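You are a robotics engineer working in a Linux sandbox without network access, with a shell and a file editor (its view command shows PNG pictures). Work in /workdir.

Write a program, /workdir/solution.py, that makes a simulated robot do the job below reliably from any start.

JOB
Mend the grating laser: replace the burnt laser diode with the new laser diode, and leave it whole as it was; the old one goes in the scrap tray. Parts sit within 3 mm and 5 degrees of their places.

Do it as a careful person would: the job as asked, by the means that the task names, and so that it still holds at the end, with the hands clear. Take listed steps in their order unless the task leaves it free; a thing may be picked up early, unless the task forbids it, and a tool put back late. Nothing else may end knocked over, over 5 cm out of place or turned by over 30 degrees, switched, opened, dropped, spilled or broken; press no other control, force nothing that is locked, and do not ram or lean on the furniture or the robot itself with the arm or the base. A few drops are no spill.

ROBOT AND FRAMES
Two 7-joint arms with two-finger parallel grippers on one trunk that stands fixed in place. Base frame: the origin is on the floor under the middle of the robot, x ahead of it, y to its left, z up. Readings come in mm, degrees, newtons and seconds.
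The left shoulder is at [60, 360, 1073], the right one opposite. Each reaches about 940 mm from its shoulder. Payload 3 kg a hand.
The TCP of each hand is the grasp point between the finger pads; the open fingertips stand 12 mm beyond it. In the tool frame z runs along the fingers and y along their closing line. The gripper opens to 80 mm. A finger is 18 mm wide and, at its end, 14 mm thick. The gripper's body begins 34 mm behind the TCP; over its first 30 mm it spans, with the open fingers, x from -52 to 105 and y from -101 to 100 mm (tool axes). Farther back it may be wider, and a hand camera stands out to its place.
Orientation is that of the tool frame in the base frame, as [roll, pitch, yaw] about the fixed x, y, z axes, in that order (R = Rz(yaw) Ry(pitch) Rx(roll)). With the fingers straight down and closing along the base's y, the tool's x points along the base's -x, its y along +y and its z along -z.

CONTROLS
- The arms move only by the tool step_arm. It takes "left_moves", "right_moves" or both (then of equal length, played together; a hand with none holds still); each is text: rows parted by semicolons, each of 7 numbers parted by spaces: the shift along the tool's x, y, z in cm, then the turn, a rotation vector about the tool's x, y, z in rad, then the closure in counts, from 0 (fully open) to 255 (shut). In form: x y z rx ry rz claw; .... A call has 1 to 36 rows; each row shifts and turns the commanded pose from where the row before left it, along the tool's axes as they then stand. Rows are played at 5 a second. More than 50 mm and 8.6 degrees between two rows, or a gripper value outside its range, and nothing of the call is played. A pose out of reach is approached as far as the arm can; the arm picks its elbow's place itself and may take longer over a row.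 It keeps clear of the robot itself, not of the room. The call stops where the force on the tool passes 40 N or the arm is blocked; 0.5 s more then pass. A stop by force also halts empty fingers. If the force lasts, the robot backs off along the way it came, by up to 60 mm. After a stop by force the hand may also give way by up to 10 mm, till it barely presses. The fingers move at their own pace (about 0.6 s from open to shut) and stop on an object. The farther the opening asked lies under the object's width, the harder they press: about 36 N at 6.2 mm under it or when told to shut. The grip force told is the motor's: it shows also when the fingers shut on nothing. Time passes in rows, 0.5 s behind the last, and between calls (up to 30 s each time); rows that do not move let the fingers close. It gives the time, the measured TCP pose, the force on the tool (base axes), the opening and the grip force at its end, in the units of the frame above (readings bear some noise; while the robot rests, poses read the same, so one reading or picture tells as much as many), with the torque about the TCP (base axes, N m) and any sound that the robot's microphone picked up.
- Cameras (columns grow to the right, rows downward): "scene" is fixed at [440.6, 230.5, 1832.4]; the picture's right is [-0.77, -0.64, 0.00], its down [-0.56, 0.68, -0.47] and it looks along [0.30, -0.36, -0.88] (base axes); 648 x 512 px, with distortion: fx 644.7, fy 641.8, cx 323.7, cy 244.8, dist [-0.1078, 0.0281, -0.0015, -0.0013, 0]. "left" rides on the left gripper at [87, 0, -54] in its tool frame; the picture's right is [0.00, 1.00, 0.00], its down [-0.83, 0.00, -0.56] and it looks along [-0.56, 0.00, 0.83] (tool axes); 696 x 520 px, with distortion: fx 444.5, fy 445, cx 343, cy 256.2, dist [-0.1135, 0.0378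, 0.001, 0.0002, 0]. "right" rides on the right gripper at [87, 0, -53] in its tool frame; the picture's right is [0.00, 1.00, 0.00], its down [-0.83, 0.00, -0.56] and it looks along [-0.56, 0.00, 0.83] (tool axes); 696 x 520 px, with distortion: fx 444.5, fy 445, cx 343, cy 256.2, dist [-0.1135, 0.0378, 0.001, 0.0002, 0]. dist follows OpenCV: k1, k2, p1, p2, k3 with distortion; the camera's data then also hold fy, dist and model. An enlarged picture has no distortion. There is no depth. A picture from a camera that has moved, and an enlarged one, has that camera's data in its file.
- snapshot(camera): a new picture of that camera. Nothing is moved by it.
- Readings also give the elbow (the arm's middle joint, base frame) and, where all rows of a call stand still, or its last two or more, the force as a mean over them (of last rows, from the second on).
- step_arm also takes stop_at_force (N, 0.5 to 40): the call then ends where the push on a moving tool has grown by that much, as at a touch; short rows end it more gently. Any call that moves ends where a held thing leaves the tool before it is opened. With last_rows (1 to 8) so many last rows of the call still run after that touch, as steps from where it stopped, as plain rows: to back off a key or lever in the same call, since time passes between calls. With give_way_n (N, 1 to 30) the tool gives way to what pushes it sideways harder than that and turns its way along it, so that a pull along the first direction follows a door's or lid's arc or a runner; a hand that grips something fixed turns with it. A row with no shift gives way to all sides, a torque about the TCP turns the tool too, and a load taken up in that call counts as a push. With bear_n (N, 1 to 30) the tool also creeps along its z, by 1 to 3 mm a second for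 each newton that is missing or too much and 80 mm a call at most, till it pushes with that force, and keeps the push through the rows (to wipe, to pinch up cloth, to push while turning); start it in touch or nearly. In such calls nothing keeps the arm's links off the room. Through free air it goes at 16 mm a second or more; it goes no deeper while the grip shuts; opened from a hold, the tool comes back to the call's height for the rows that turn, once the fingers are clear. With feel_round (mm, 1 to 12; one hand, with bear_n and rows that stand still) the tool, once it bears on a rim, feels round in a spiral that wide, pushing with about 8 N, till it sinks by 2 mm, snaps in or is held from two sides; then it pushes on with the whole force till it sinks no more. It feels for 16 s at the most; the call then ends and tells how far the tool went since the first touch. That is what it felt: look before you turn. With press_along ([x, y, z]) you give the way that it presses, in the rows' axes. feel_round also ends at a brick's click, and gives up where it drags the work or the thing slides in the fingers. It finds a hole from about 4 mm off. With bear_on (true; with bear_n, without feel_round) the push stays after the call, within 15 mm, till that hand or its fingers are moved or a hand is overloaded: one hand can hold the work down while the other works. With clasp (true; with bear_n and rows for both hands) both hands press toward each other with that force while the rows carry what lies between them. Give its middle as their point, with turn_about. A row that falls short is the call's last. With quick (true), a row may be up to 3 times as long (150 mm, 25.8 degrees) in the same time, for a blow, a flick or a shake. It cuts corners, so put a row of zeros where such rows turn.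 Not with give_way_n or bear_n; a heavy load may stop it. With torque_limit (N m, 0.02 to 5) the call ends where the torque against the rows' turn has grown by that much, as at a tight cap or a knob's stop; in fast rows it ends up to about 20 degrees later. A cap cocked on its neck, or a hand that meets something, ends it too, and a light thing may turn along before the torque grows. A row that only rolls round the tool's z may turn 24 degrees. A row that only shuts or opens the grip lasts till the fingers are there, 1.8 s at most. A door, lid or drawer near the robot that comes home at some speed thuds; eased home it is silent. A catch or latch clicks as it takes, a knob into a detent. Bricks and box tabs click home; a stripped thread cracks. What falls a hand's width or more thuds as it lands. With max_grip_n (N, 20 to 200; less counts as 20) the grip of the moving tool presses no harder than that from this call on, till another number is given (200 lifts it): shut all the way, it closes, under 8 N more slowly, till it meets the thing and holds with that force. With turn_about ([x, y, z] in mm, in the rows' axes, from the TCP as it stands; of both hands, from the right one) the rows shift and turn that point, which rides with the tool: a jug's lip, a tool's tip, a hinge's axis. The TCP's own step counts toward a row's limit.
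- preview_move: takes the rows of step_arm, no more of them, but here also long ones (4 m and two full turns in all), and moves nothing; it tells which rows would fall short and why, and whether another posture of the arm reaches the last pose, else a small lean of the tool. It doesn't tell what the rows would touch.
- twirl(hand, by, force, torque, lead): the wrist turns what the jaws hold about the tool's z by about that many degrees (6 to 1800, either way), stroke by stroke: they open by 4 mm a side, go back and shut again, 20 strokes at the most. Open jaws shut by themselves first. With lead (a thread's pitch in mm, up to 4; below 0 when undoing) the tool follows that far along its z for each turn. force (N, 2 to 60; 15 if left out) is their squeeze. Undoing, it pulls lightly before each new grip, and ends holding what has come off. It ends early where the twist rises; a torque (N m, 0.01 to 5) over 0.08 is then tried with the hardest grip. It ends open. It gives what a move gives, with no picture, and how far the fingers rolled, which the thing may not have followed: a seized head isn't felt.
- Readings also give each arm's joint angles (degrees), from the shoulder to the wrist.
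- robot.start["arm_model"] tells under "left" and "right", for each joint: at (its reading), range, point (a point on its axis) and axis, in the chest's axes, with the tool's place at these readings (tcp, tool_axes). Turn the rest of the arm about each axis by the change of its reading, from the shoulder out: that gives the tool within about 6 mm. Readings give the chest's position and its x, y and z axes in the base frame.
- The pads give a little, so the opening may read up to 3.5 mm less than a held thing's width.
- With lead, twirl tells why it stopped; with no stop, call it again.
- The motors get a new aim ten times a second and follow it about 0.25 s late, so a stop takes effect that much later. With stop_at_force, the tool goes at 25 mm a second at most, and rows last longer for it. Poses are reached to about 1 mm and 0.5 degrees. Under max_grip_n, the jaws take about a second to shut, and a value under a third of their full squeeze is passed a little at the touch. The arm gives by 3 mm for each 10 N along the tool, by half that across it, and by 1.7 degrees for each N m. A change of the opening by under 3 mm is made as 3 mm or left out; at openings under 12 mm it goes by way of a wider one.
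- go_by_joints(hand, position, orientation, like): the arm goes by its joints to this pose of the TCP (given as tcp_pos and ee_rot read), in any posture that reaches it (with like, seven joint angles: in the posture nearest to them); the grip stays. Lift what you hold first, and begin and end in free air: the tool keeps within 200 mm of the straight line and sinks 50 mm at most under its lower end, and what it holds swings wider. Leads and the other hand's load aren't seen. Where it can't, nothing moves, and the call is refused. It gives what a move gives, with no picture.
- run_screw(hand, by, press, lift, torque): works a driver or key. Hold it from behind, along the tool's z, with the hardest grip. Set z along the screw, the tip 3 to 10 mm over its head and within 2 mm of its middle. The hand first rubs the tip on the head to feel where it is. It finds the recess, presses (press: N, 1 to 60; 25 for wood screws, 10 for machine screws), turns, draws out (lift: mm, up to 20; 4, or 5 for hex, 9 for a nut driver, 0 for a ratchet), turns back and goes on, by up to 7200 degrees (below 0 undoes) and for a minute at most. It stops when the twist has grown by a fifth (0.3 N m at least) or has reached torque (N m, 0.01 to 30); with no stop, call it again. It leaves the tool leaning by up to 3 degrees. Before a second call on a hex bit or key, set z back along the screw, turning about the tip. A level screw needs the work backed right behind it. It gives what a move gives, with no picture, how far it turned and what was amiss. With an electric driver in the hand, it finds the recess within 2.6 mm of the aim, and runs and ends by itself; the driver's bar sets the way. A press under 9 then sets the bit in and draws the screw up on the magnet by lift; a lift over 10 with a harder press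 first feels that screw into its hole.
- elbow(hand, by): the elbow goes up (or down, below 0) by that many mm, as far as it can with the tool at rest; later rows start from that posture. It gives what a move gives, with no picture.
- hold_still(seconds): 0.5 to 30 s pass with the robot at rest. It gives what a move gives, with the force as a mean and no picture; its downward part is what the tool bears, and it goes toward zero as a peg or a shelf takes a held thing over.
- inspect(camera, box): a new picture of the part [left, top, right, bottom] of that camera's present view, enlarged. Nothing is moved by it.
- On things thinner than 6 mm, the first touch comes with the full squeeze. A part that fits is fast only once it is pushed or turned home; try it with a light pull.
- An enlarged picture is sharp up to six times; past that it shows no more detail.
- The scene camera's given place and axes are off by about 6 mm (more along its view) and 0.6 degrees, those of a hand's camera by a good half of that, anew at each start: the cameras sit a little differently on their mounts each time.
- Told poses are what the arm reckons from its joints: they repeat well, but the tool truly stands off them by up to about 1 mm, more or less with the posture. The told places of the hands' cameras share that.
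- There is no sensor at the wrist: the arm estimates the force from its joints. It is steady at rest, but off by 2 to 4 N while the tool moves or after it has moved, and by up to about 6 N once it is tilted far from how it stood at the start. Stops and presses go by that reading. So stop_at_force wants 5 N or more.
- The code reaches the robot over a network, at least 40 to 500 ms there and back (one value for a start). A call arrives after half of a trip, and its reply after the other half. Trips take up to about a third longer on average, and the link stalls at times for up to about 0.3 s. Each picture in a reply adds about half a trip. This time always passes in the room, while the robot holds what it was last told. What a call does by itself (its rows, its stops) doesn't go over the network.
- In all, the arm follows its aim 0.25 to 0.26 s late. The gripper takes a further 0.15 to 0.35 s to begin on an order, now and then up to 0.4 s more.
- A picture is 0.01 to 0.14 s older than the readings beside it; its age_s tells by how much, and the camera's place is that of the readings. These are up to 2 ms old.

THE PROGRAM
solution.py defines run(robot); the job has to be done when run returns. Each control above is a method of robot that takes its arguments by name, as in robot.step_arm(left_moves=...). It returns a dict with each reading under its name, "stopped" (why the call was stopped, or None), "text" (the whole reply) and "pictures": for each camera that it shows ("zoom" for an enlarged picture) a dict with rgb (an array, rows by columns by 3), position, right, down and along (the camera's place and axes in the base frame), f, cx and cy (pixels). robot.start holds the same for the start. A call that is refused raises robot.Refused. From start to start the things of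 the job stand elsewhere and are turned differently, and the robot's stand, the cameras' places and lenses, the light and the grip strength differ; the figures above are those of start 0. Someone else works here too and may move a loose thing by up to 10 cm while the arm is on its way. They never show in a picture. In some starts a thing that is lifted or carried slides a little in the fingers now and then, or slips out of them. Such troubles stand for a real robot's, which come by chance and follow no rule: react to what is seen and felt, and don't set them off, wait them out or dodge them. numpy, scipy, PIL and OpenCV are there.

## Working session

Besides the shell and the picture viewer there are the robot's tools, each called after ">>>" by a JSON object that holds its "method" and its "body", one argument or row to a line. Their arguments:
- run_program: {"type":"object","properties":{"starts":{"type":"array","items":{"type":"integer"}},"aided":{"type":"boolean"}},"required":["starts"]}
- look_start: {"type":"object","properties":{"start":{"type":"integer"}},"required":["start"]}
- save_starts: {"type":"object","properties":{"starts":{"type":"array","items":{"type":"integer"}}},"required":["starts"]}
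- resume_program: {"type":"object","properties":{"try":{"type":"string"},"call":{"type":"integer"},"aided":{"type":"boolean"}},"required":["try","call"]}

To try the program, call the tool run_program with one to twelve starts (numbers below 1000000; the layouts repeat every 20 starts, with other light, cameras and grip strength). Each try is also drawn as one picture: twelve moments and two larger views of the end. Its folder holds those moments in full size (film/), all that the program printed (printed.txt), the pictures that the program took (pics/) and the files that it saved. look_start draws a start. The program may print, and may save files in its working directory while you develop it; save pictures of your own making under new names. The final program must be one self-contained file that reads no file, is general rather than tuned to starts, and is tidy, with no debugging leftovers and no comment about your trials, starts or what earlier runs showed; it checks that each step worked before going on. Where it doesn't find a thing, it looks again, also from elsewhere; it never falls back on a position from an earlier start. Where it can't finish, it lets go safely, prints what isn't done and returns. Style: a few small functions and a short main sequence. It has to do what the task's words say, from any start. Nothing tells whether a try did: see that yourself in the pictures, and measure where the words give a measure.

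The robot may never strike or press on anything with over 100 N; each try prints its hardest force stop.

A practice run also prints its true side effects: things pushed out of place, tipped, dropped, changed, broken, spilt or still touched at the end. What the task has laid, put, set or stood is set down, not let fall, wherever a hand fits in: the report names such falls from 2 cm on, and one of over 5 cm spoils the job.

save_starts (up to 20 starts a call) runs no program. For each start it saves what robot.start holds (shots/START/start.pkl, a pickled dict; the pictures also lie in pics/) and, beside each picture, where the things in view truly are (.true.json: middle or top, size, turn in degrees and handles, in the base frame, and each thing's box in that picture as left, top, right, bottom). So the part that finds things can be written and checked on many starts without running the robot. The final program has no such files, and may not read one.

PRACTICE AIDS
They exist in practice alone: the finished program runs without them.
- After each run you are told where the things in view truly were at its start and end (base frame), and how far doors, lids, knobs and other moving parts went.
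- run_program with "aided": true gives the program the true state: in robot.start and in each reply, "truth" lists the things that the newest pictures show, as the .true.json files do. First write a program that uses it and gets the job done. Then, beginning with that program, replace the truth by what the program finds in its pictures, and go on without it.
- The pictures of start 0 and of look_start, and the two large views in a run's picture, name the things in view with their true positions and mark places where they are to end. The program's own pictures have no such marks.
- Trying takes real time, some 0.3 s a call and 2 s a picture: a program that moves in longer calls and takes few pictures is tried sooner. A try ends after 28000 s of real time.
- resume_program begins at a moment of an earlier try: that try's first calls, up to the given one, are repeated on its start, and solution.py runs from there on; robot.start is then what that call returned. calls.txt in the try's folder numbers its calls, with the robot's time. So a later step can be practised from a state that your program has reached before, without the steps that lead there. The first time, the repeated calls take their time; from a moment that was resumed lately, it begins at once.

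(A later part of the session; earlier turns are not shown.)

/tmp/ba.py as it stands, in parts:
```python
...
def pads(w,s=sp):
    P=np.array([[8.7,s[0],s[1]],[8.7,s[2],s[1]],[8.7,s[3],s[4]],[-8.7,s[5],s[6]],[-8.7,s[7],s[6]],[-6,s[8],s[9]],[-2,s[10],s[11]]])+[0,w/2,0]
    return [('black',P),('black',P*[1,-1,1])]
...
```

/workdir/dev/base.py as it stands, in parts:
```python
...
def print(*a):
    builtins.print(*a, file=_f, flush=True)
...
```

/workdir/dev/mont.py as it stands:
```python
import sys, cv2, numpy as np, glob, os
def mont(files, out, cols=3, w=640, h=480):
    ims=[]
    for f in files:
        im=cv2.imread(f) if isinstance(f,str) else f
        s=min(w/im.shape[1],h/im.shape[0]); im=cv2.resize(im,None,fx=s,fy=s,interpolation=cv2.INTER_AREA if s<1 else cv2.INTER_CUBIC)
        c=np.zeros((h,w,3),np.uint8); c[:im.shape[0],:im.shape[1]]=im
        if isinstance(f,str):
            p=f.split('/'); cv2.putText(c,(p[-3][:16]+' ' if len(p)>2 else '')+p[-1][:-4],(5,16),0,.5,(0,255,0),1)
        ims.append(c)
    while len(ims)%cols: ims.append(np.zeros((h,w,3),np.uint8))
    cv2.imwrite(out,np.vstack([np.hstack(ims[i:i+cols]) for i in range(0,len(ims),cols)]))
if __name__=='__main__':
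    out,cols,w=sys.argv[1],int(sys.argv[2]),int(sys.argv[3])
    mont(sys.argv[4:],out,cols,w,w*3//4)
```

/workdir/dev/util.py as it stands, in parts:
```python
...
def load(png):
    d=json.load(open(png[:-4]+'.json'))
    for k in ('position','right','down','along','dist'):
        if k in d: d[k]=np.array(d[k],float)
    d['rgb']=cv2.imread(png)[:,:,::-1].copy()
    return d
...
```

View /workdir/pics/a.png

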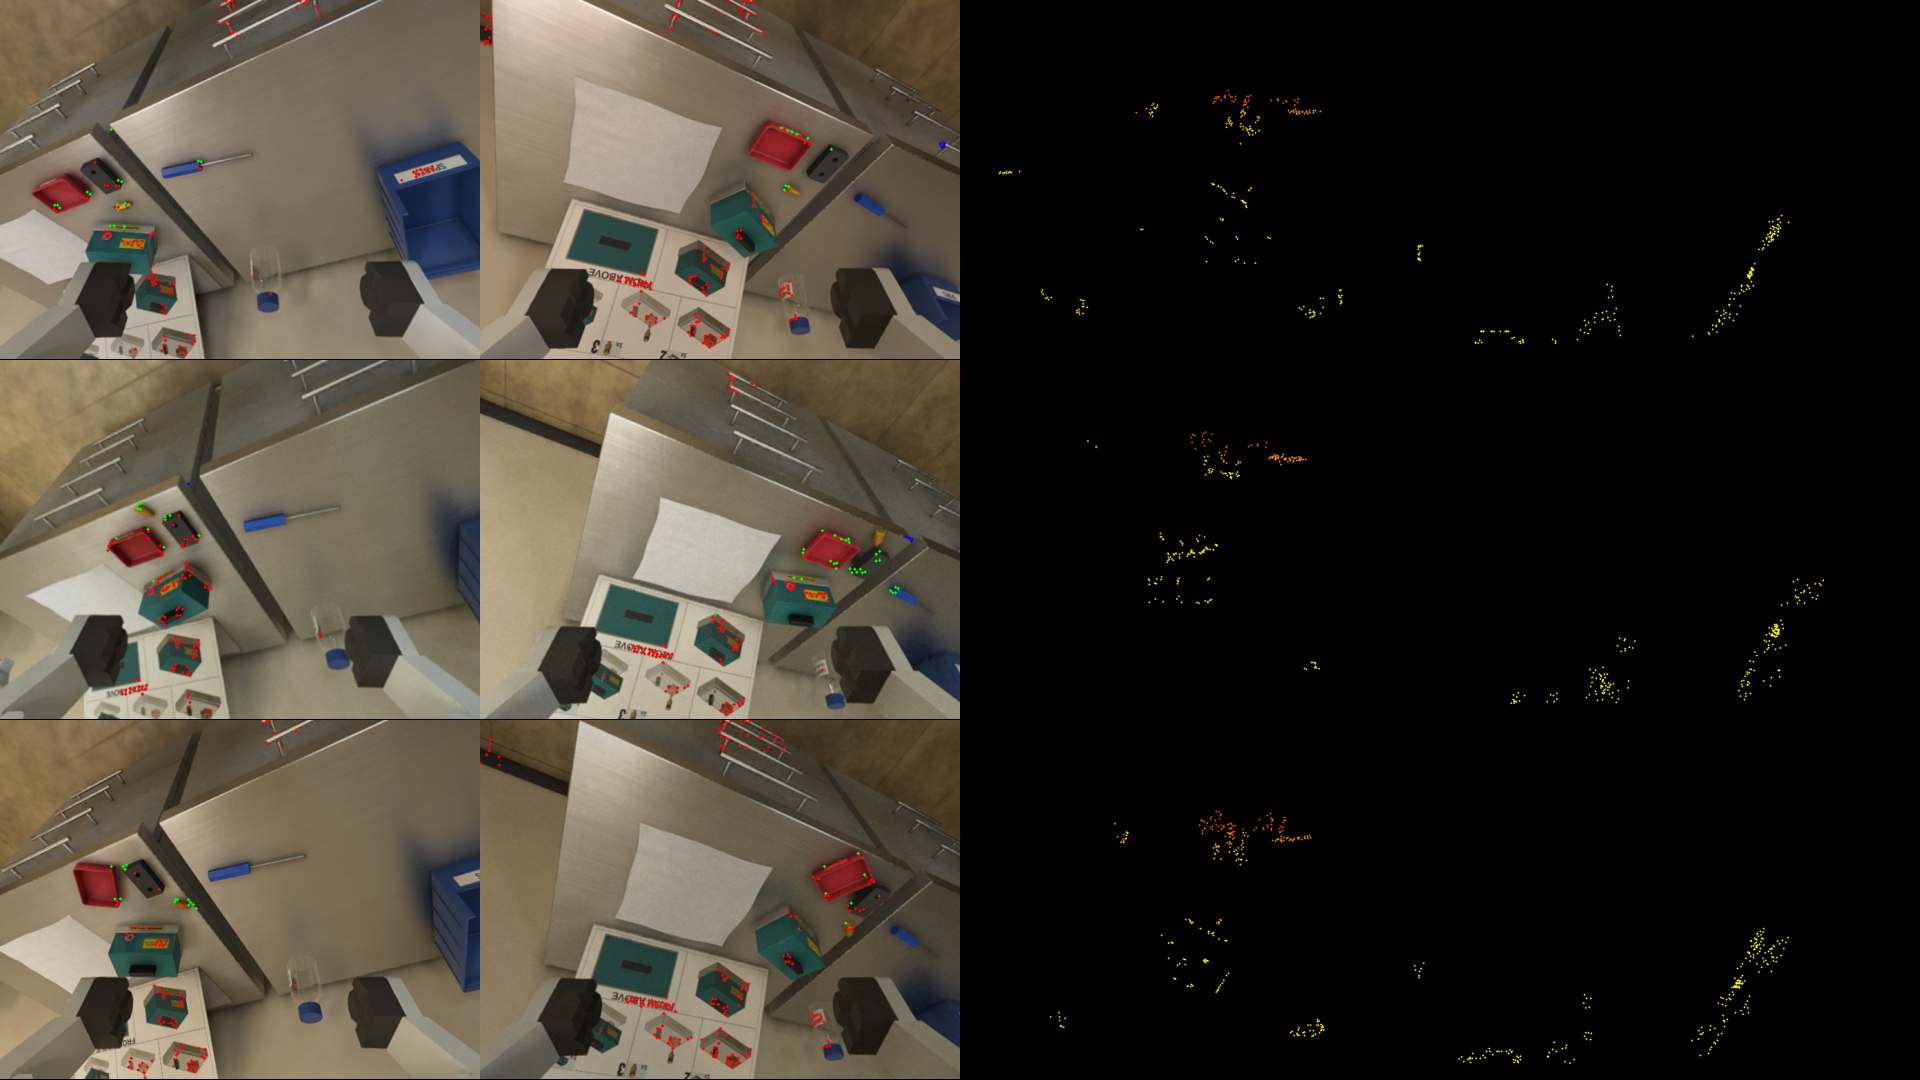

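```bash
cd /workdir; cat > src/a_vision.py <<'E'
"""Mend the grating laser: hood off, burnt diode into the scrap tray, new diode in, hood on.

Lengths are mm and angles degrees. A pose is a 4 x 4 matrix. A station is a hand's pose as
[x, y, z, yaw, lean, tilt]: all angles zero is fingers down with the camera towards the robot,
and a positive lean lowers the camera.
"""
import copy

import cv2
import numpy as np
from numpy.linalg import inv, norm
from scipy.spatial.transform import Rotation


class Trouble(Exception):
    """A step did not work out."""


# ---------------------------------------------------------------- geometry

def pose(place=(0, 0, 0), yaw=0, pitch=0, roll=0):
    T = np.eye(4)
    T[:3, :3] = Rotation.from_euler('ZYX', [yaw, pitch, roll], degrees=True).as_matrix()
    T[:3, 3] = place
    return T


def apply(T, points):
    return np.asarray(points, float) @ T[:3, :3].T + T[:3, 3]


def nudge(T, motion):
    """T shifted along, and turned on the spot about, the base's x, y and z."""
    N = pose(T[:3, 3] + motion[:3], *motion[:2:-1])
    N[:3, :3] = N[:3, :3] @ T[:3, :3]
    return N


def turned(T, yaw):
    return nudge(T, np.array([0, 0, 0, 0, 0, yaw]))


def apart(A, B):
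    """Distance and angle between two poses."""
    return norm(A[:3, 3] - B[:3, 3]), np.degrees(Rotation.from_matrix((inv(A) @ B)[:3, :3]).magnitude())


def tool(station):
    return pose(station[:3], station[3], -station[4], station[5]) @ np.diag([-1, 1, -1, 1])


def raised(station, by):
    return station + np.array([0, 0, by, 0, 0, 0])


def between(a, b, step=25):
    """Stations from a (left out) to b, a row apart."""
    return np.linspace(a, b, int(max(norm((b - a)[:3]) / step, norm((b - a)[3:]) / 6)) + 2)[1:]


def grid(*axes):
    return np.stack(np.meshgrid(*axes, indexing='ij'), -1).reshape(-1, len(axes)).astype(float)


def prism(x, y, z, cut=0.):
    """Corners of a box whose upright edges are chamfered."""
    inset = np.array([cut, -cut])
    return np.vstack([grid(x + inset, y, z), grid(x, y + inset, z)])


def lathe(*rings):
    """Points of a round body, from (radius, z) pairs."""
    angle = np.arange(32) * np.pi / 16
    return np.vstack([np.stack([r * np.cos(angle), r * np.sin(angle), 0 * angle + z], 1) for r, z in rings])


def shell(boxes, step=5):
    """Points on the faces of boxes, each given as its x, y and z ranges."""
    points = [grid(*[np.linspace(a, b, int((b - a) / step) + 2) for a, b in box]) for box in boxes]
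    return np.vstack([p[(p[:, :, None] == box).any((1, 2))] for p, box in zip(points, boxes)])


def gap(T, boxes, points):
    """Least distance from boxes at pose T to points; negative where a point is inside."""
    local = (points - T[:3, 3]) @ T[:3, :3]
    local = local[((local > boxes[..., 0].min(0) - 25) & (local < boxes[..., 1].max(0) + 25)).all(1), None]
    out = np.maximum(boxes[..., 0] - local, local - boxes[..., 1])
    return (norm(np.maximum(out, 0), axis=2) + np.minimum(out.max(2), 0)).min(initial=25)


def lowest(T, boxes):
    return T[2, 3] + (boxes * T[2, :3, None]).min(2).sum(1).min()


# ---------------------------------------------------------------- pictures

# Ranges of log(red / green), log(blue / green) and log brightness, relative to the bare bench.
COLOURS = {
    'teal': ((-9, -.3), (-.3, .4), (-9, 9)),
    'blue': ((-9, -.15), (.45, 9), (-9, 9)),
    'red': ((.55, 9), (-.15, 9), (-9, 9)),
    'copper': ((.33, 9), (-9, -.2), (-9, 9)),
    'brass': ((.1, .5), (-9, -.35), (-9, 9)),
    'black': ((-.3, .35), (-.4, .4), (-9, -.45)),
}


class Picture:
    """An undistorted picture with its camera."""

    def __init__(self, data, white=None, offset=(0, 0, 0)):
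        self.K = np.array([[data['f'], 0, data['cx']], [0, data.get('fy', data['f']), data['cy']], [0, 0, 1]])
        self.axes = np.array([data['right'], data['down'], data['along']])
        self.place = data['position'] + np.dot(offset, self.axes)
        self.lens = np.array(data.get('dist', [0] * 5), float)
        self.rgb = cv2.undistort(data['rgb'], self.K, self.lens).astype(np.float32)
        self.size = np.array(self.rgb.shape[1::-1])
        log = np.log(cv2.GaussianBlur(self.rgb, (0, 0), .8) + 6)
        self.tone = np.stack([log[..., 0] - log[..., 1], log[..., 2] - log[..., 1], log.mean(2)], -1)
        self.white = np.median(self.tone, (0, 1)) if white is None else white
        self.masks = {}

    def within(self, T):
        """The same picture with its camera told in the frame T."""
        pic = copy.copy(self)
        pic.place, pic.axes = apply(inv(T), self.place), self.axes @ T[:3, :3]
        return pic

    def project(self, points):
        v = (points - self.place) @ self.axes.T @ self.K.T
        return v[..., :2] / np.maximum(v[..., 2:], 1)

    def scale(self, point):
        return self.K[0, 0] / norm(point - self.place)

    def mask(self, colour):
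        if colour not in self.masks:
            low, high = np.transpose(COLOURS[colour]) + self.white
            self.masks[colour] = ((self.tone > low) & (self.tone < high)).all(2).astype(np.float32)
        return self.masks[colour]

    def at(self, image, points, outside=0):
        """The image's values where the points show."""
        uv = np.round(self.project(points)).astype(int)
        seen = np.clip(uv, 0, self.size - 1)
        return np.where((seen == uv).all(-1), image[seen[..., 1], seen[..., 0]], outside)


def sample(image, uv):
    return cv2.remap(image, uv.astype(np.float32), None, cv2.INTER_LINEAR, borderMode=cv2.BORDER_REPLICATE)


def outline(pic, model, T):
    """Yield colour, model points and outward normals along the silhouette of each convex part."""
    pixels = [pic.project(apply(T, points)).astype(np.float32) for _, points in model]
    hulls = [cv2.convexHull(uv, returnPoints=False)[:, 0] for uv in pixels]
    for i, (colour, points) in enumerate(model):
        ring = np.append(hulls[i], hulls[i][0])
        step = np.diff(pixels[i][ring], axis=0)
        length = np.append(0, norm(step, axis=1).cumsum())
        at = np.linspace(0, length[-1], int(np.clip(length[-1] / 3, 8, 200)), endpoint=False) + .1
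        edge = np.clip(np.searchsorted(length, at) - 1, 0, len(step) - 1)
        own = np.stack([np.interp(at, length, c) for c in points[ring].T], 1)
        normal = step[edge][:, ::-1] * [1, -1] / np.maximum(np.diff(length)[edge, None], 1e-6)
        uv = pic.project(apply(T, own))
        keep = ((uv > 4) & (uv < pic.size - 5)).all(1)
        for j, (other, _) in enumerate(model):
            if j != i and other == colour:
                keep &= [cv2.pointPolygonTest(pixels[j][hulls[j]], tuple(q), False) < 0 for q in uv + 3 * normal]
        if keep.any():
            yield colour, own[keep], normal[keep]


def match(pic, model, T, reach):
    """Seek each outline point's edge within `reach` pixels. Give rows of model point, pixel and
    normal, and the number of points tried."""
    rows, count = [np.zeros((0, 7))], 0
    offsets = np.arange(-reach - 4, reach + 5)
    for colour, own, normal in outline(pic, model, T):
        lines = pic.project(apply(T, own))[:, None] + offsets[:, None] * normal[:, None]
        rgb, mask = sample(pic.rgb, lines), sample(pic.mask(colour), lines)
        slope = norm(rgb[:, 2:] - rgb[:, :-2], axis=2)
        inner, outer = mask[:, 1:-7] + mask[:, 2:-6], mask[:, 7:-1] + mask[:, 8:]
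        sharp = slope[:, 3:-3] > 6 + .1 * rgb[:, 4:-4].mean(2)
        worth = np.where(inner - outer > .8, 1, .2 * sharp * (inner > 1))
        score = worth * slope[:, 3:-3] / (1 + np.abs(offsets[4:-4]) / reach)
        best = score.argmax(1)
        weight = np.take_along_axis(slope, best[:, None] + np.arange(1, 6), 1) ** 2 + 1e-6
        pixel = lines[np.arange(len(own)), best + 4] + normal * (weight @ np.arange(-2, 3) / weight.sum(1))[:, None]
        rows.append(np.hstack([own, pixel, normal])[score.max(1) > 0])
        count += len(own)
    return np.vstack(rows), count


def fit(pic, model, seed, play, reach=5.):
    """Fit a model's outline to the picture; `play` is the seed's doubt along and about x, y and z.
    Give the share of the outline that lies on edges, and the pose."""
    def misses(q):
        uv = pic.project(apply(nudge(seed, q * play), rows[:, :3]))
        return ((uv - rows[:, 3:5]) * rows[:, 5:]).sum(1) / scale

    scale, q = pic.scale(seed[:3, 3]), np.zeros(6)
    for mm in np.geomspace(reach, .4, 8):
        rows, count = match(pic, model, nudge(seed, q * play), int(mm * scale + 3))
        if len(rows) < 12:
            return 0, seed
        for _ in range(2):
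            miss = misses(q)
            slope = np.array([misses(q + d) - miss for d in 1e-3 * np.eye(6)]) / 1e-3
            weight = (.04 + .3 / scale) ** -2 / len(rows) / (1 + (miss / (mm / 3 + .5 / scale)) ** 2) ** 2
            q = q - np.linalg.solve(slope * weight @ slope.T + np.eye(6), slope * weight @ miss + q)
    return np.sum(np.abs(misses(q)) < .25 + 1 / scale) / max(count, 40), nudge(seed, q * play)


def likeness(pic, model, T, shifts):
    """For each shift of T, how well the model's colours fill its outline and stop at it."""
    score = 0
    for colour, points in model:
        centre, spokes = points.mean(0), points[::1 + len(points) // 20] - points.mean(0)
        for size, weight in ((.5, .5), (.85, 1), (1.3, -1)):
            score += weight * pic.at(pic.mask(colour), apply(T, centre + size * spokes) + shifts[:, None]).mean(1)
    return score


def guesses(pic, model, rest, count=3):
    """The likeliest poses of a model that is at rest like `rest`, but anywhere and turned anyhow."""
    colour, points = model[0]
    step, middle = np.ptp(points, axis=0).min() / 8, apply(rest, points.mean(0))
    cells = grid(np.arange(400, 1050, step), np.arange(-650, 650, step), middle[2:])
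    cells = cells[pic.at(cv2.blur(pic.mask(colour), (5, 5)), cells) > .5]
    cells = cells[::1 + len(cells) // 3000]
    starts = [pose(yaw=yaw) @ pose(-middle) @ rest for yaw in range(0, 360, 12)]
    scores = np.array([likeness(pic, model, T, cells) for T in starts])
    for _ in range(count):
        if scores.max(initial=0) < .5:
            return
        turn, cell = np.unravel_index(scores.argmax(), scores.shape)
        yield pose(cells[cell]) @ starts[turn]
        scores[:, norm(cells - cells[cell], axis=1) < 6 * step] = 0
E
cat > src/b_things.py <<'E'


# ---------------------------------------------------------------- things

class Thing:
    """`model` is its coloured convex parts, `boxes` its bulk, `rests` the poses in which it may lie
    relative to the bench top, and `play` the doubt of such a pose."""

    def __init__(self, name, model, boxes, rests=(np.eye(4),), play=(8, 8, 2, 0, 0, 10)):
        self.name, self.model, self.rests, self.play = name, model, rests, np.array(play)
        self.boxes = np.array(boxes, float)
        self.points = shell(self.boxes)
        self.pose = None


PLATE = 30  # heights above the bench
LEDGE = 24
TRAY_FLOOR = 4
SOCKET = pose((-30, 0, 58.7))  # a seated diode in the laser's frame
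LYING = pose((0, 0, 8), 0, 90)  # a diode on the bench, its pin towards -x


def make_diode(name, colour):
    body, pin = lathe((8, -12.5), (8, 11.1), (7, 12.4)), lathe((4.5, -12.5), (4.5, -21.6), (3.5, -22.6))
    return Thing(name, [('brass', pin), (colour, body)], [[(-8, 8), (-8, 8), (-22.5, 12.5)]],
                 [pose((0, 0, z)) @ LYING for z in (0, PLATE)], (5, 5, 2, 0, 0, 10))


def make_hood():
    handle = np.vstack([prism((-25.5, 25.5), (-6.8, 6.8), (57, 75.5), 1.5), prism((-24, 24), (-5.3, 5.3), (77,))])
    return Thing('hood', [('teal', prism((-63.6, 63.6), (-39.6, 39.6), (0, 56.8), .4)), ('black', handle)],
                 [[(-64, 64), (-40, 40), (0, 57)], [(-26, 26), (-7, 7), (57, 77)]],
                 [pose((0, 0, z)) for z in (0, LEDGE)], (8, 8, 12, 2, 2, 10))


def make_laser():
    barrel = lathe((5.4, -16), (5.4, -9))[:, ::-1] + (0, 0, 37.2)
    mount = apply(pose((35.7, 5.2, 0), 45), prism((-5.9, 5.9), (-10.9, 10.9), (30, 50)))
    return Thing('laser', [('copper', prism((-44, -16), (-14, 14), (30, 46), 2)), ('black', barrel), ('black', mount)],
                 [[(-66, 66), (-42, 42), (0, 24)], [(-60, 60), (-36, 36), (24, 30)], [(-44, -16), (-14, 14), (30, 46)],
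                  [(-16, -9), (-6, 6), (30, 43)], [(23, 52), (-7, 20), (30, 50)]])


def make_tray():
    return Thing('scrap tray', [('red', prism((-45, 45), (-35, 35), (1, 21), 5))],
                 [[(x - 2, x + 2), (-35, 35), (0, 22)] for x in (-43, 43)] +
                 [[(-45, 45), (y - 2, y + 2), (0, 22)] for y in (-33, 33)])


def make_holder():
    return Thing('diode holder', [('black', prism((-19, 19), (-36, 36), (0, 18), 2))], [[(-19, 19), (-36, 36), (0, 18)]])
E
cat > src/c_arm.py <<'E'


# ---------------------------------------------------------------- arms

PAD = np.array([(10.4, -1.5, 8.6), (10.4, 9.2, 8.6), (10.4, 9.3, -5.4), (-7, -.15, -6.5), (-7, 8.2, -6.5),
                (-4.3, -1.2, 7), (-.3, -1.6, 8.6)])  # a finger pad's outline, y from its gripping face
HAND = np.array([[(-21, 21), (-102, 102), (-50, -34)], [(-32, 32), (-102, 102), (-105, -50)],
                 [(-53, -19), (-17, 17), (-82, -44)], [(73, 97), (-14, 14), (-82, -48)],
                 [(25, 110), (-14, 14), (-100, -63)], [(-52, 46), (-82, 82), (-147, -105)],
                 [(-48, 48), (-48, 48), (-260, -147)]], float)
REACH = 712  # from the shoulder to the wrist


def fingers(opening):
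    return np.array([[(-9, 9), sorted((s * opening / 2, s * (opening / 2 + thick))), z]
                     for s in (-1, 1) for thick, z in ((15, (-6, 12)), (21, (-18, -6)), (27, (-34, -18)))], float)


def tip_height(lean):
    """Height of the TCP when the fingertips are just clear of a surface."""
    return 12 * np.cos(np.radians(lean)) + 9 * abs(np.sin(np.radians(lean))) + 1


class Arm:
    def __init__(self, robot, side):
        self.robot, self.side, self.sign = robot, side, 1 if side == 'left' else -1
        self.shoulder = np.add(robot.start['chest position'], robot.start['arm_model'][side]['point'][0])
        self.load = self.grip = self.white = None  # grip: the load's pose in the tool frame
        self.opening, self.offset = 80, np.zeros(3)
        self.read(robot.start)

    def read(self, reply):
        self.T = pose(reply[self.side + '_tcp_pos'], *reply[self.side + '_ee_rot'][::-1])
        self.station, self.width = self.station_of(self.T), reply[self.side + '_grip_width']

    def station_of(self, T):
        yaw, pitch, tilt = Rotation.from_matrix(T[:3, :3] * [-1, 1, -1]).as_euler('ZYX', degrees=True)
        middle = -72 * self.sign  # of the wrist's range
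        return np.array([*T[:3, 3], (yaw - middle + 180) % 360 - 180 + middle, -pitch, tilt])

    def wrist(self, T):
        towards = apply(inv(T), self.shoulder)[:2]
        return apply(T, [*(88 * towards / norm(towards)), -207])

    def slack(self, station):
        """How far the station lies inside the arm's reach and its wrist's range."""
        span = max(norm(self.wrist(tool(raised(station, z))) - self.shoulder) for z in (0, 50))
        out = station[:2] - self.shoulder[:2]
        twist = self.sign * (np.degrees(np.arctan2(out[1], out[0])) - station[3])
        outwards = station[4] * np.cos(np.radians(twist))
        return min(REACH - span, span - 360 - 2 * outwards, 2 * (twist + 100), 2 * (200 - twist))

    def within_reach(self, station):
        while norm(self.wrist(tool(station)) - self.shoulder) > REACH:
            station = station + np.append(self.shoulder - station[:3], [0, 0, 0]) * [.01, .01, 0, 0, 0, 0]
        return station

    def rows(self, stations):
        poses = [self.T] + [tool(s) for s in stations]
        steps = [inv(a) @ b for a, b in zip(poses, poses[1:])]
        return [[*(d[:3, 3] / 10), *Rotation.from_matrix(d[:3, :3]).as_rotvec()] for d in steps]

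    def moves(self, rows):
        claw = round(255 * (1 - self.opening / 80))
        return {self.side + '_moves': '; '.join(' '.join(f'{v:.5f}' for v in row) + f' {claw}' for row in rows)}

    def can_follow(self, path):
        rows = self.rows(path[::-1 - len(path) // 36][::-1])
        return 'every row is in reach' in self.robot.preview_move(**self.moves(rows))['text']

    def play(self, rows, **options):
        for i in range(0, len(rows), 36):
            reply = self.robot.step_arm(**self.moves(rows[i:i + 36]), **options)
            self.read(reply)
            if self.load and self.width < 9:
                lost, self.load = self.load, None
                raise Trouble(f'the {lost.name} left the fingers')
            if reply['stopped']:
                break
        return reply

    def follow(self, path, step=25, **options):
        legs = [between(a, b, step) for a, b in zip([self.station, *path], path)]
        return self.play(self.rows(np.vstack(legs)), **options)

    def move(self, *path, step=25):
        """Go through free air, and settle on the last station."""
        for _ in range(3):
            stopped = self.follow([*path, path[-1], path[-1]], step)['stopped']
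            distance, angle = apart(self.T, tool(path[-1]))
            if stopped or (distance < .6 and angle < .4):
                break
            path = path[-1:]
        if stopped or distance > 4 or angle > 3:
            raise Trouble(f'the {self.side} hand did not get through: {stopped or "out of reach"}')

    def touch(self, station, force=7):
        """Go slowly to the station or until something is met; give the height above the station."""
        self.follow([station], 2.5, stop_at_force=force)
        return self.station[2] - station[2]

    def set_opening(self, opening):
        self.opening = opening
        self.play([[0] * 6])

    def release(self):
        """Open a little and rise clear."""
        self.load = None
        self.set_opening(min(self.width + 9, 80))
        self.follow([self.within_reach(raised(self.station, 45))], 10)

    def picture(self):
        return Picture(self.robot.snapshot(camera=self.side)['pictures'][self.side], self.white, self.offset)

    def enlarged(self, pic, points):
        """A picture enlarged to the points, or pic itself where they already fill it."""
        uv = pic.project(points)
        half = max(58, .6 * np.ptp(uv[:, 0]) + 10, .8 * np.ptp(uv[:, 1]) + 14) * np.array([1, .75])
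        if half[0] > 270:
            return pic
        middle = (uv.min(0) + uv.max(0)) / 2
        middle -= (middle - pic.K[:2, 2]) * -pic.lens[0] * (norm(middle - pic.K[:2, 2]) / pic.K[0, 0]) ** 2
        middle = np.clip(middle, half, pic.size - half)
        box = [int(v) for v in (*(middle - half), *(middle + half))]
        close = Picture(self.robot.inspect(camera=self.side, box=box)['pictures']['zoom'], pic.white, self.offset)
        points = grid(range(20, close.size[0], 20), range(20, close.size[1], 20), [1]) @ inv(close.K).T @ close.axes
        points = close.place + 100 * points
        gain = np.median(close.at(close.tone[..., 2], points) - pic.at(pic.tone[..., 2], points))
        close.white = pic.white + (0, 0, gain)
        return close

    def calibrate(self):
        """Learn the bench's colour, and the camera's true place from where it shows the open pads."""
        self.white, self.offset = None, np.zeros(3)
        pic = self.picture()
        self.white, pic = pic.white, pic.within(self.T)
        model = [('black', (PAD + (0, self.width / 2, 0)) * (1, s, 1)) for s in (-1, 1)]
        shifts = grid(*[np.arange(-12, 13, 1.5)] * 3)
        seed = pose(shifts[likeness(pic, model, np.eye(4), shifts).argmax()])
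        share, T = fit(pic, model, seed, np.array([5, 5, 5, 0, 0, 0]), 3)
        if share < .6:
            raise Trouble(f'the {self.side} camera does not show its finger pads')
        self.offset = pic.axes @ -T[:3, 3]

    def measure_grip(self):
        """See how the load sits between the pads, in which it can only slide and swivel."""
        pic = self.picture()
        close = self.enlarged(pic, apply(self.T @ self.grip, self.load.points))
        share, grip = fit(close.within(self.T), self.load.model, self.grip, np.array([3, 0, 3, 0, 4, 0]))
        if share < .3:
            raise Trouble(f'the {self.load.name} is not seen in the hand')
        self.grip = grip
E
cat > dev/vis.py <<'E'
import sys, pickle, glob, json, time
for _f in sorted(glob.glob('/workdir/src/[a-e]_*.py')): exec(open(_f).read())
sys.path.insert(0,'/workdir/dev')
from mont import mont
np.set_printoptions(precision=2,suppress=True,linewidth=200)
def draw(pic,model,T,crop=None,up=1,gain=1.3,reach=3,im=None):
    if im is None:
        im=np.clip(pic.rgb[:,:,::-1]*gain,0,255).astype(np.uint8).copy()
        im=cv2.resize(im,None,fx=up,fy=up,interpolation=cv2.INTER_CUBIC)
    f=lambda q:tuple(np.round((q+.5)*up-.5).astype(int))
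    allp=[]
    for c,own,n in outline(pic,model,T):
        for q in pic.project(apply(T,own)): cv2.circle(im,f(q),1,(0,255,0),-1); allp.append(f(q))
    if reach:
      for row in match(pic,model,T,reach)[0]: cv2.circle(im,f(row[3:5]),1,(255,0,255),-1)
    if crop and allp:
        a=np.maximum(np.min(allp,0)-crop,0); b=np.max(allp,0)+crop; im=im[a[1]:b[1],a[0]:b[0]]
    return im
def thing(r,name):
    for x in r['truth']:
        if x['name']==name: return x
class Fake:
    def __init__(s,st): s.start=pickle.load(open(f'/workdir/shots/{st}/start.pkl','rb'))
    def snapshot(s,camera): return s.start
    def preview_move(s,**k): return {'text':'every row is in reach'}
def truth(st):
    T={}
    for c in ('left','right','scene'):
        for x in json.load(open(f'/workdir/shots/{st}/pics/000_{c}.true.json'))['things']: T[x['name']]=x
    return T
def yaw_of(T): return np.degrees(np.arctan2(T[1,0],T[0,0]))
E
cat > /tmp/t.py <<'E'
exec(open('dev/vis.py').read())
TH={'laser hood':make_hood(),'scrap tray':make_tray(),'diode holder':make_holder(),'new laser diode':make_diode('new','brass')}
for st in range(20):
    rb=Fake(st); Tr=truth(st)
    for h in ('left','right'):
        a=Arm(rb,h); t=time.time()
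        try: a.calibrate()
        except Trouble as e: print(e)
        pic=a.picture(); out=f'{st} {h[0]} {a.offset}'
        for n,th in TH.items():
            F=sorted([fit(pic,th.model,g,th.play) for r in th.rests for g in guesses(pic,th.model,pose((0,0,870))@r)],key=lambda x:-x[0])
            c=np.array(Tr[n]['centre']) if n in Tr else np.zeros(3)
            good=[f for f in F if norm(f[1][:2,3]-c[:2])<14]; bad=[f[0] for f in F if norm(f[1][:2,3]-c[:2])>=14]
            out+=f' | {n[-5:]} '+(f'{good[0][0]:.2f} {np.round(good[0][1][:3,3]-[*c[:2],870]).astype(int)}' if good else '-')+f' bad {max(bad,default=0):.2f}'
        print(out,round(time.time()-t,1))
E
python3 /tmp/t.py
```

```text
0 l [-3.7  -1.53  0.67] |  hood 0.59 [ 1 -2 22] bad 0.16 |  tray 0.67 [ 0 -3  0] bad 0.31 | older 1.00 [ 0 -1  0] bad 0.21 | diode - bad 0.68 1.5
0 r [ 1.27  4.49 -4.43] |  hood 0.81 [ 3  2 22] bad 0.29 |  tray 0.68 [3 3 0] bad 0.52 | older 1.00 [0 2 0] bad 0.21 | diode - bad 0.45 1.6
1 l [ 0.1  -1.93 -3.46] |  hood 0.74 [ 0 -2 21] bad 0.26 |  tray 0.70 [-2 -6  0] bad 0.27 | older 0.99 [-2 -2  0] bad 0.36 | diode 0.82 [ 2 -5  8] bad 0.60 1.4
1 r [ 0.29 -0.56  3.24] |  hood 0.87 [ 0 -1 19] bad 0.59 |  tray 0.63 [-1  3  0] bad 0.00 | older 0.91 [-4 -3  0] bad 0.18 | diode 0.55 [ 2 -6  8] bad 0.38 2.0
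the left camera does not show its finger pads
2 l [0. 0. 0.] |  hood - bad 0.30 |  tray - bad 0.00 | older 0.49 [-1  9  0] bad 0.18 | diode 0.88 [-4  1  8] bad 0.47 1.0
2 r [2.61 0.35 1.27] |  hood 0.53 [-2  1 20] bad 0.23 |  tray 0.47 [-4  5  0] bad 0.46 | older - bad 0.33 | diode 0.75 [-6 -5  8] bad 0.28 1.7
3 l [ 0.29  2.74 -9.1 ] |  hood 0.17 [ 7  7 25] bad 0.17 |  tray - bad 0.14 | older - bad 0.22 | diode 0.78 [-5 -3  8] bad 0.65 1.2
3 r [-0.47  0.62 -1.98] |  hood 0.54 [ 0  1 21] bad 0.22 |  tray 0.86 [-1  1 -1] bad 0.00 | older - bad 0.29 | diode - bad 0.60 1.9
4 l [ -1.37   0.76 -11.98] |  hood 0.06 [-8 -3  2] bad 0.12 |  tray 0.52 [-2 -4  0] bad 0.41 | older - bad 0.21 | diode 0.88 [-5 -4  8] bad 0.53 1.9
4 r [ 0.22  1.68 -2.23] |  hood 0.19 [-2 -9 26] bad 0.47 |  tray 0.74 [-2  0  0] bad 0.25 | older - bad 0.43 | diode 0.78 [-6 -2  8] bad 0.53 1.9
5 l [-0.05 -2.29 -2.95] |  hood - bad 0.34 |  tray - bad 0.00 | older 0.43 [-1  5  0] bad 0.22 | diode 0.96 [3 2 8] bad 0.57 1.2
5 r [-1.95 -2.76  0.54] |  hood 0.93 [-1  2 22] bad 0.17 |  tray 0.70 [-2 11 -1] bad 0.13 | older - bad 0.34 | diode - bad 0.59 1.6
6 l [-2.77 -3.02 -0.67] |  hood 0.24 [-1  5 28] bad 0.17 |  tray 0.86 [ 2 -2  0] bad 0.15 | older 1.00 [ 1 -2  0] bad 0.29 | diode 0.65 [7 0 8] bad 0.47 1.7
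6 r [2.   1.6  0.45] |  hood 0.91 [ 1  1 21] bad 0.28 |  tray 0.82 [-2  0  0] bad 0.00 | older 0.98 [-2  1  0] bad 0.20 | diode - bad 0.47 1.9
7 l [-0.99  0.81  2.67] |  hood 0.69 [  0 -13  22] bad 0.34 |  tray 0.69 [-1  1  0] bad 0.23 | older 1.00 [-2 -1  0] bad 0.32 | diode 0.62 [ 1 -7  8] bad 0.50 1.2
7 r [-2.29 -0.98 -2.25] |  hood - bad 0.10 |  tray 0.73 [-1  0  0] bad 0.47 | older - bad 0.23 | diode - bad 0.47 1.4
8 l [ 1.8  -2.64 -4.91] |  hood 0.20 [12 -7 23] bad 0.11 |  tray 0.64 [1 2 0] bad 0.07 | older - bad 0.29 | diode 0.70 [ 6 -2  8] bad 0.47 1.3
8 r [ 1.16 -3.74  2.35] |  hood 0.72 [ 1 -2 23] bad 0.26 |  tray 0.55 [ 0 -3  0] bad 0.29 | older - bad 0.20 | diode - bad 0.50 1.3
9 l [-1.25 -1.66 -8.81] |  hood 0.88 [ 0 -1 21] bad 0.23 |  tray - bad 0.21 | older 0.53 [-2  2  0] bad 0.20 | diode 0.85 [ 3 -4  8] bad 0.60 1.3
9 r [ 0.31 -0.94 -1.13] |  hood 0.68 [ 5  3 22] bad 0.19 |  tray 0.63 [ 9  6 -1] bad 0.00 | older - bad 0.27 | diode - bad 0.65 1.4
10 l [-0.13 -0.65 -3.43] |  hood - bad 0.10 |  tray 0.75 [ 0 -3  0] bad 0.58 | older - bad 0.25 | diode 0.75 [ 5 -2  8] bad 0.70 1.3
10 r [-0.59 -1.21 -5.98] |  hood 0.65 [ 3  2 21] bad 0.41 |  tray 0.76 [0 1 0] bad 0.00 | older - bad 0.25 | diode 0.47 [11  3  8] bad 0.42 1.4
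11 l [-1.1   2.63 -3.58] |  hood - bad 0.25 |  tray 0.85 [-3 -1  0] bad 0.61 | older 1.00 [-3 -1  0] bad 0.29 | diode 0.72 [-2  4  8] bad 0.55 1.8
11 r [ 1.18 -1.63 -5.33] |  hood 0.04 [-11   8  -2] bad 0.17 |  tray 0.84 [-1  1  0] bad 0.59 | older - bad 0.22 | diode 0.82 [0 5 8] bad 0.57 2.0
12 l [-0.93 -0.11  0.89] |  hood - bad 0.27 |  tray 0.69 [1 1 0] bad 0.50 | older 0.84 [ 0 -1  0] bad 0.14 | diode 0.81 [3 3 8] bad 0.75 1.5
12 r [ 4.77 -1.61 -1.57] |  hood 0.67 [ 1 -1 21] bad 0.17 |  tray 0.77 [-1 -1 -1] bad 0.00 | older 0.29 [ 0 -6  0] bad 0.33 | diode 0.82 [1 3 8] bad 0.53 1.8
13 l [ 0.5  -4.09 -7.57] |  hood 0.74 [ 2  0 22] bad 0.35 |  tray 0.74 [0 0 0] bad 0.25 | older 0.95 [0 0 0] bad 0.25 | diode 0.78 [-3 -3  8] bad 0.45 1.8
13 r [-3.04 -1.49  4.24] |  hood 0.13 [-5  2 23] bad 0.26 |  tray 0.79 [1 2 0] bad 0.45 | older - bad 0.20 | diode 0.90 [-3 -1  8] bad 0.58 2.0
14 l [-1.1   0.54 -3.19] |  hood 0.31 [ 4  5 25] bad 0.48 |  tray - bad 0.00 | older - bad 0.16 | diode 0.89 [-5 -3  8] bad 0.55 1.0
14 r [-2.45 -0.85 -2.05] |  hood 0.97 [-1  1 23] bad 0.36 |  tray 0.44 [-1  8  0] bad 0.13 | older - bad 0.24 | diode - bad 0.60 1.4
15 l [-1.41  1.23 -0.94] |  hood 0.35 [-2 -1 25] bad 0.15 |  tray 0.78 [-1  2  0] bad 0.63 | older 0.99 [0 0 0] bad 0.16 | diode - bad 0.53 1.7
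15 r [  4.9   -1.12 -11.87] |  hood 0.55 [-3 -2 25] bad 0.28 |  tray 0.74 [-3 -1  0] bad 0.00 | older - bad 0.24 | diode 0.42 [0 0 9] bad 0.53 1.7
16 l [-2.75  1.21  1.25] |  hood - bad 0.31 |  tray 0.22 [ 8 11  0] bad 0.13 | older 0.87 [-1  0  0] bad 0.26 | diode 0.98 [3 2 8] bad 0.60 1.3
16 r [-1.82 -0.53  1.78] |  hood 0.32 [ 4  3 20] bad 0.30 |  tray 0.20 [ 7 -1  0] bad 0.20 | older - bad 0.73 | diode - bad 0.55 1.3
17 l [ 0.59 -0.45 -5.53] |  hood - bad 0.18 |  tray - bad 0.00 | older 0.79 [-2  0  0] bad 0.15 | diode - bad 0.72 1.3
17 r [-1.34 -3.49  3.94] |  hood 0.66 [ 6  2 23] bad 0.15 |  tray 0.77 [2 3 0] bad 0.27 | older - bad 0.39 | diode - bad 0.60 1.4
18 l [-0.08 -0.88  1.93] |  hood - bad 0.19 |  tray - bad 0.00 | older 0.83 [-1 -1  0] bad 0.20 | diode 0.40 [-8  2  8] bad 0.47 0.9
18 r [-1.52  0.14 -6.53] |  hood 0.11 [-11   4  22] bad 0.16 |  tray 0.65 [4 5 0] bad 0.45 | older - bad 0.39 | diode 0.68 [7 2 8] bad 0.47 1.4
19 l [ 2.72 -0.31 -0.42] |  hood 0.76 [ 0  0 22] bad 0.30 |  tray 0.64 [-3 -9  0] bad 0.22 | older 0.70 [-2  2  0] bad 0.31 | diode 0.93 [-8  1  8] bad 0.62 1.3
19 r [-2.77  0.34  0.15] |  hood - bad 0.17 |  tray - bad 0.00 | older - bad 0.17 | diode - bad 0.35 1.3
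```

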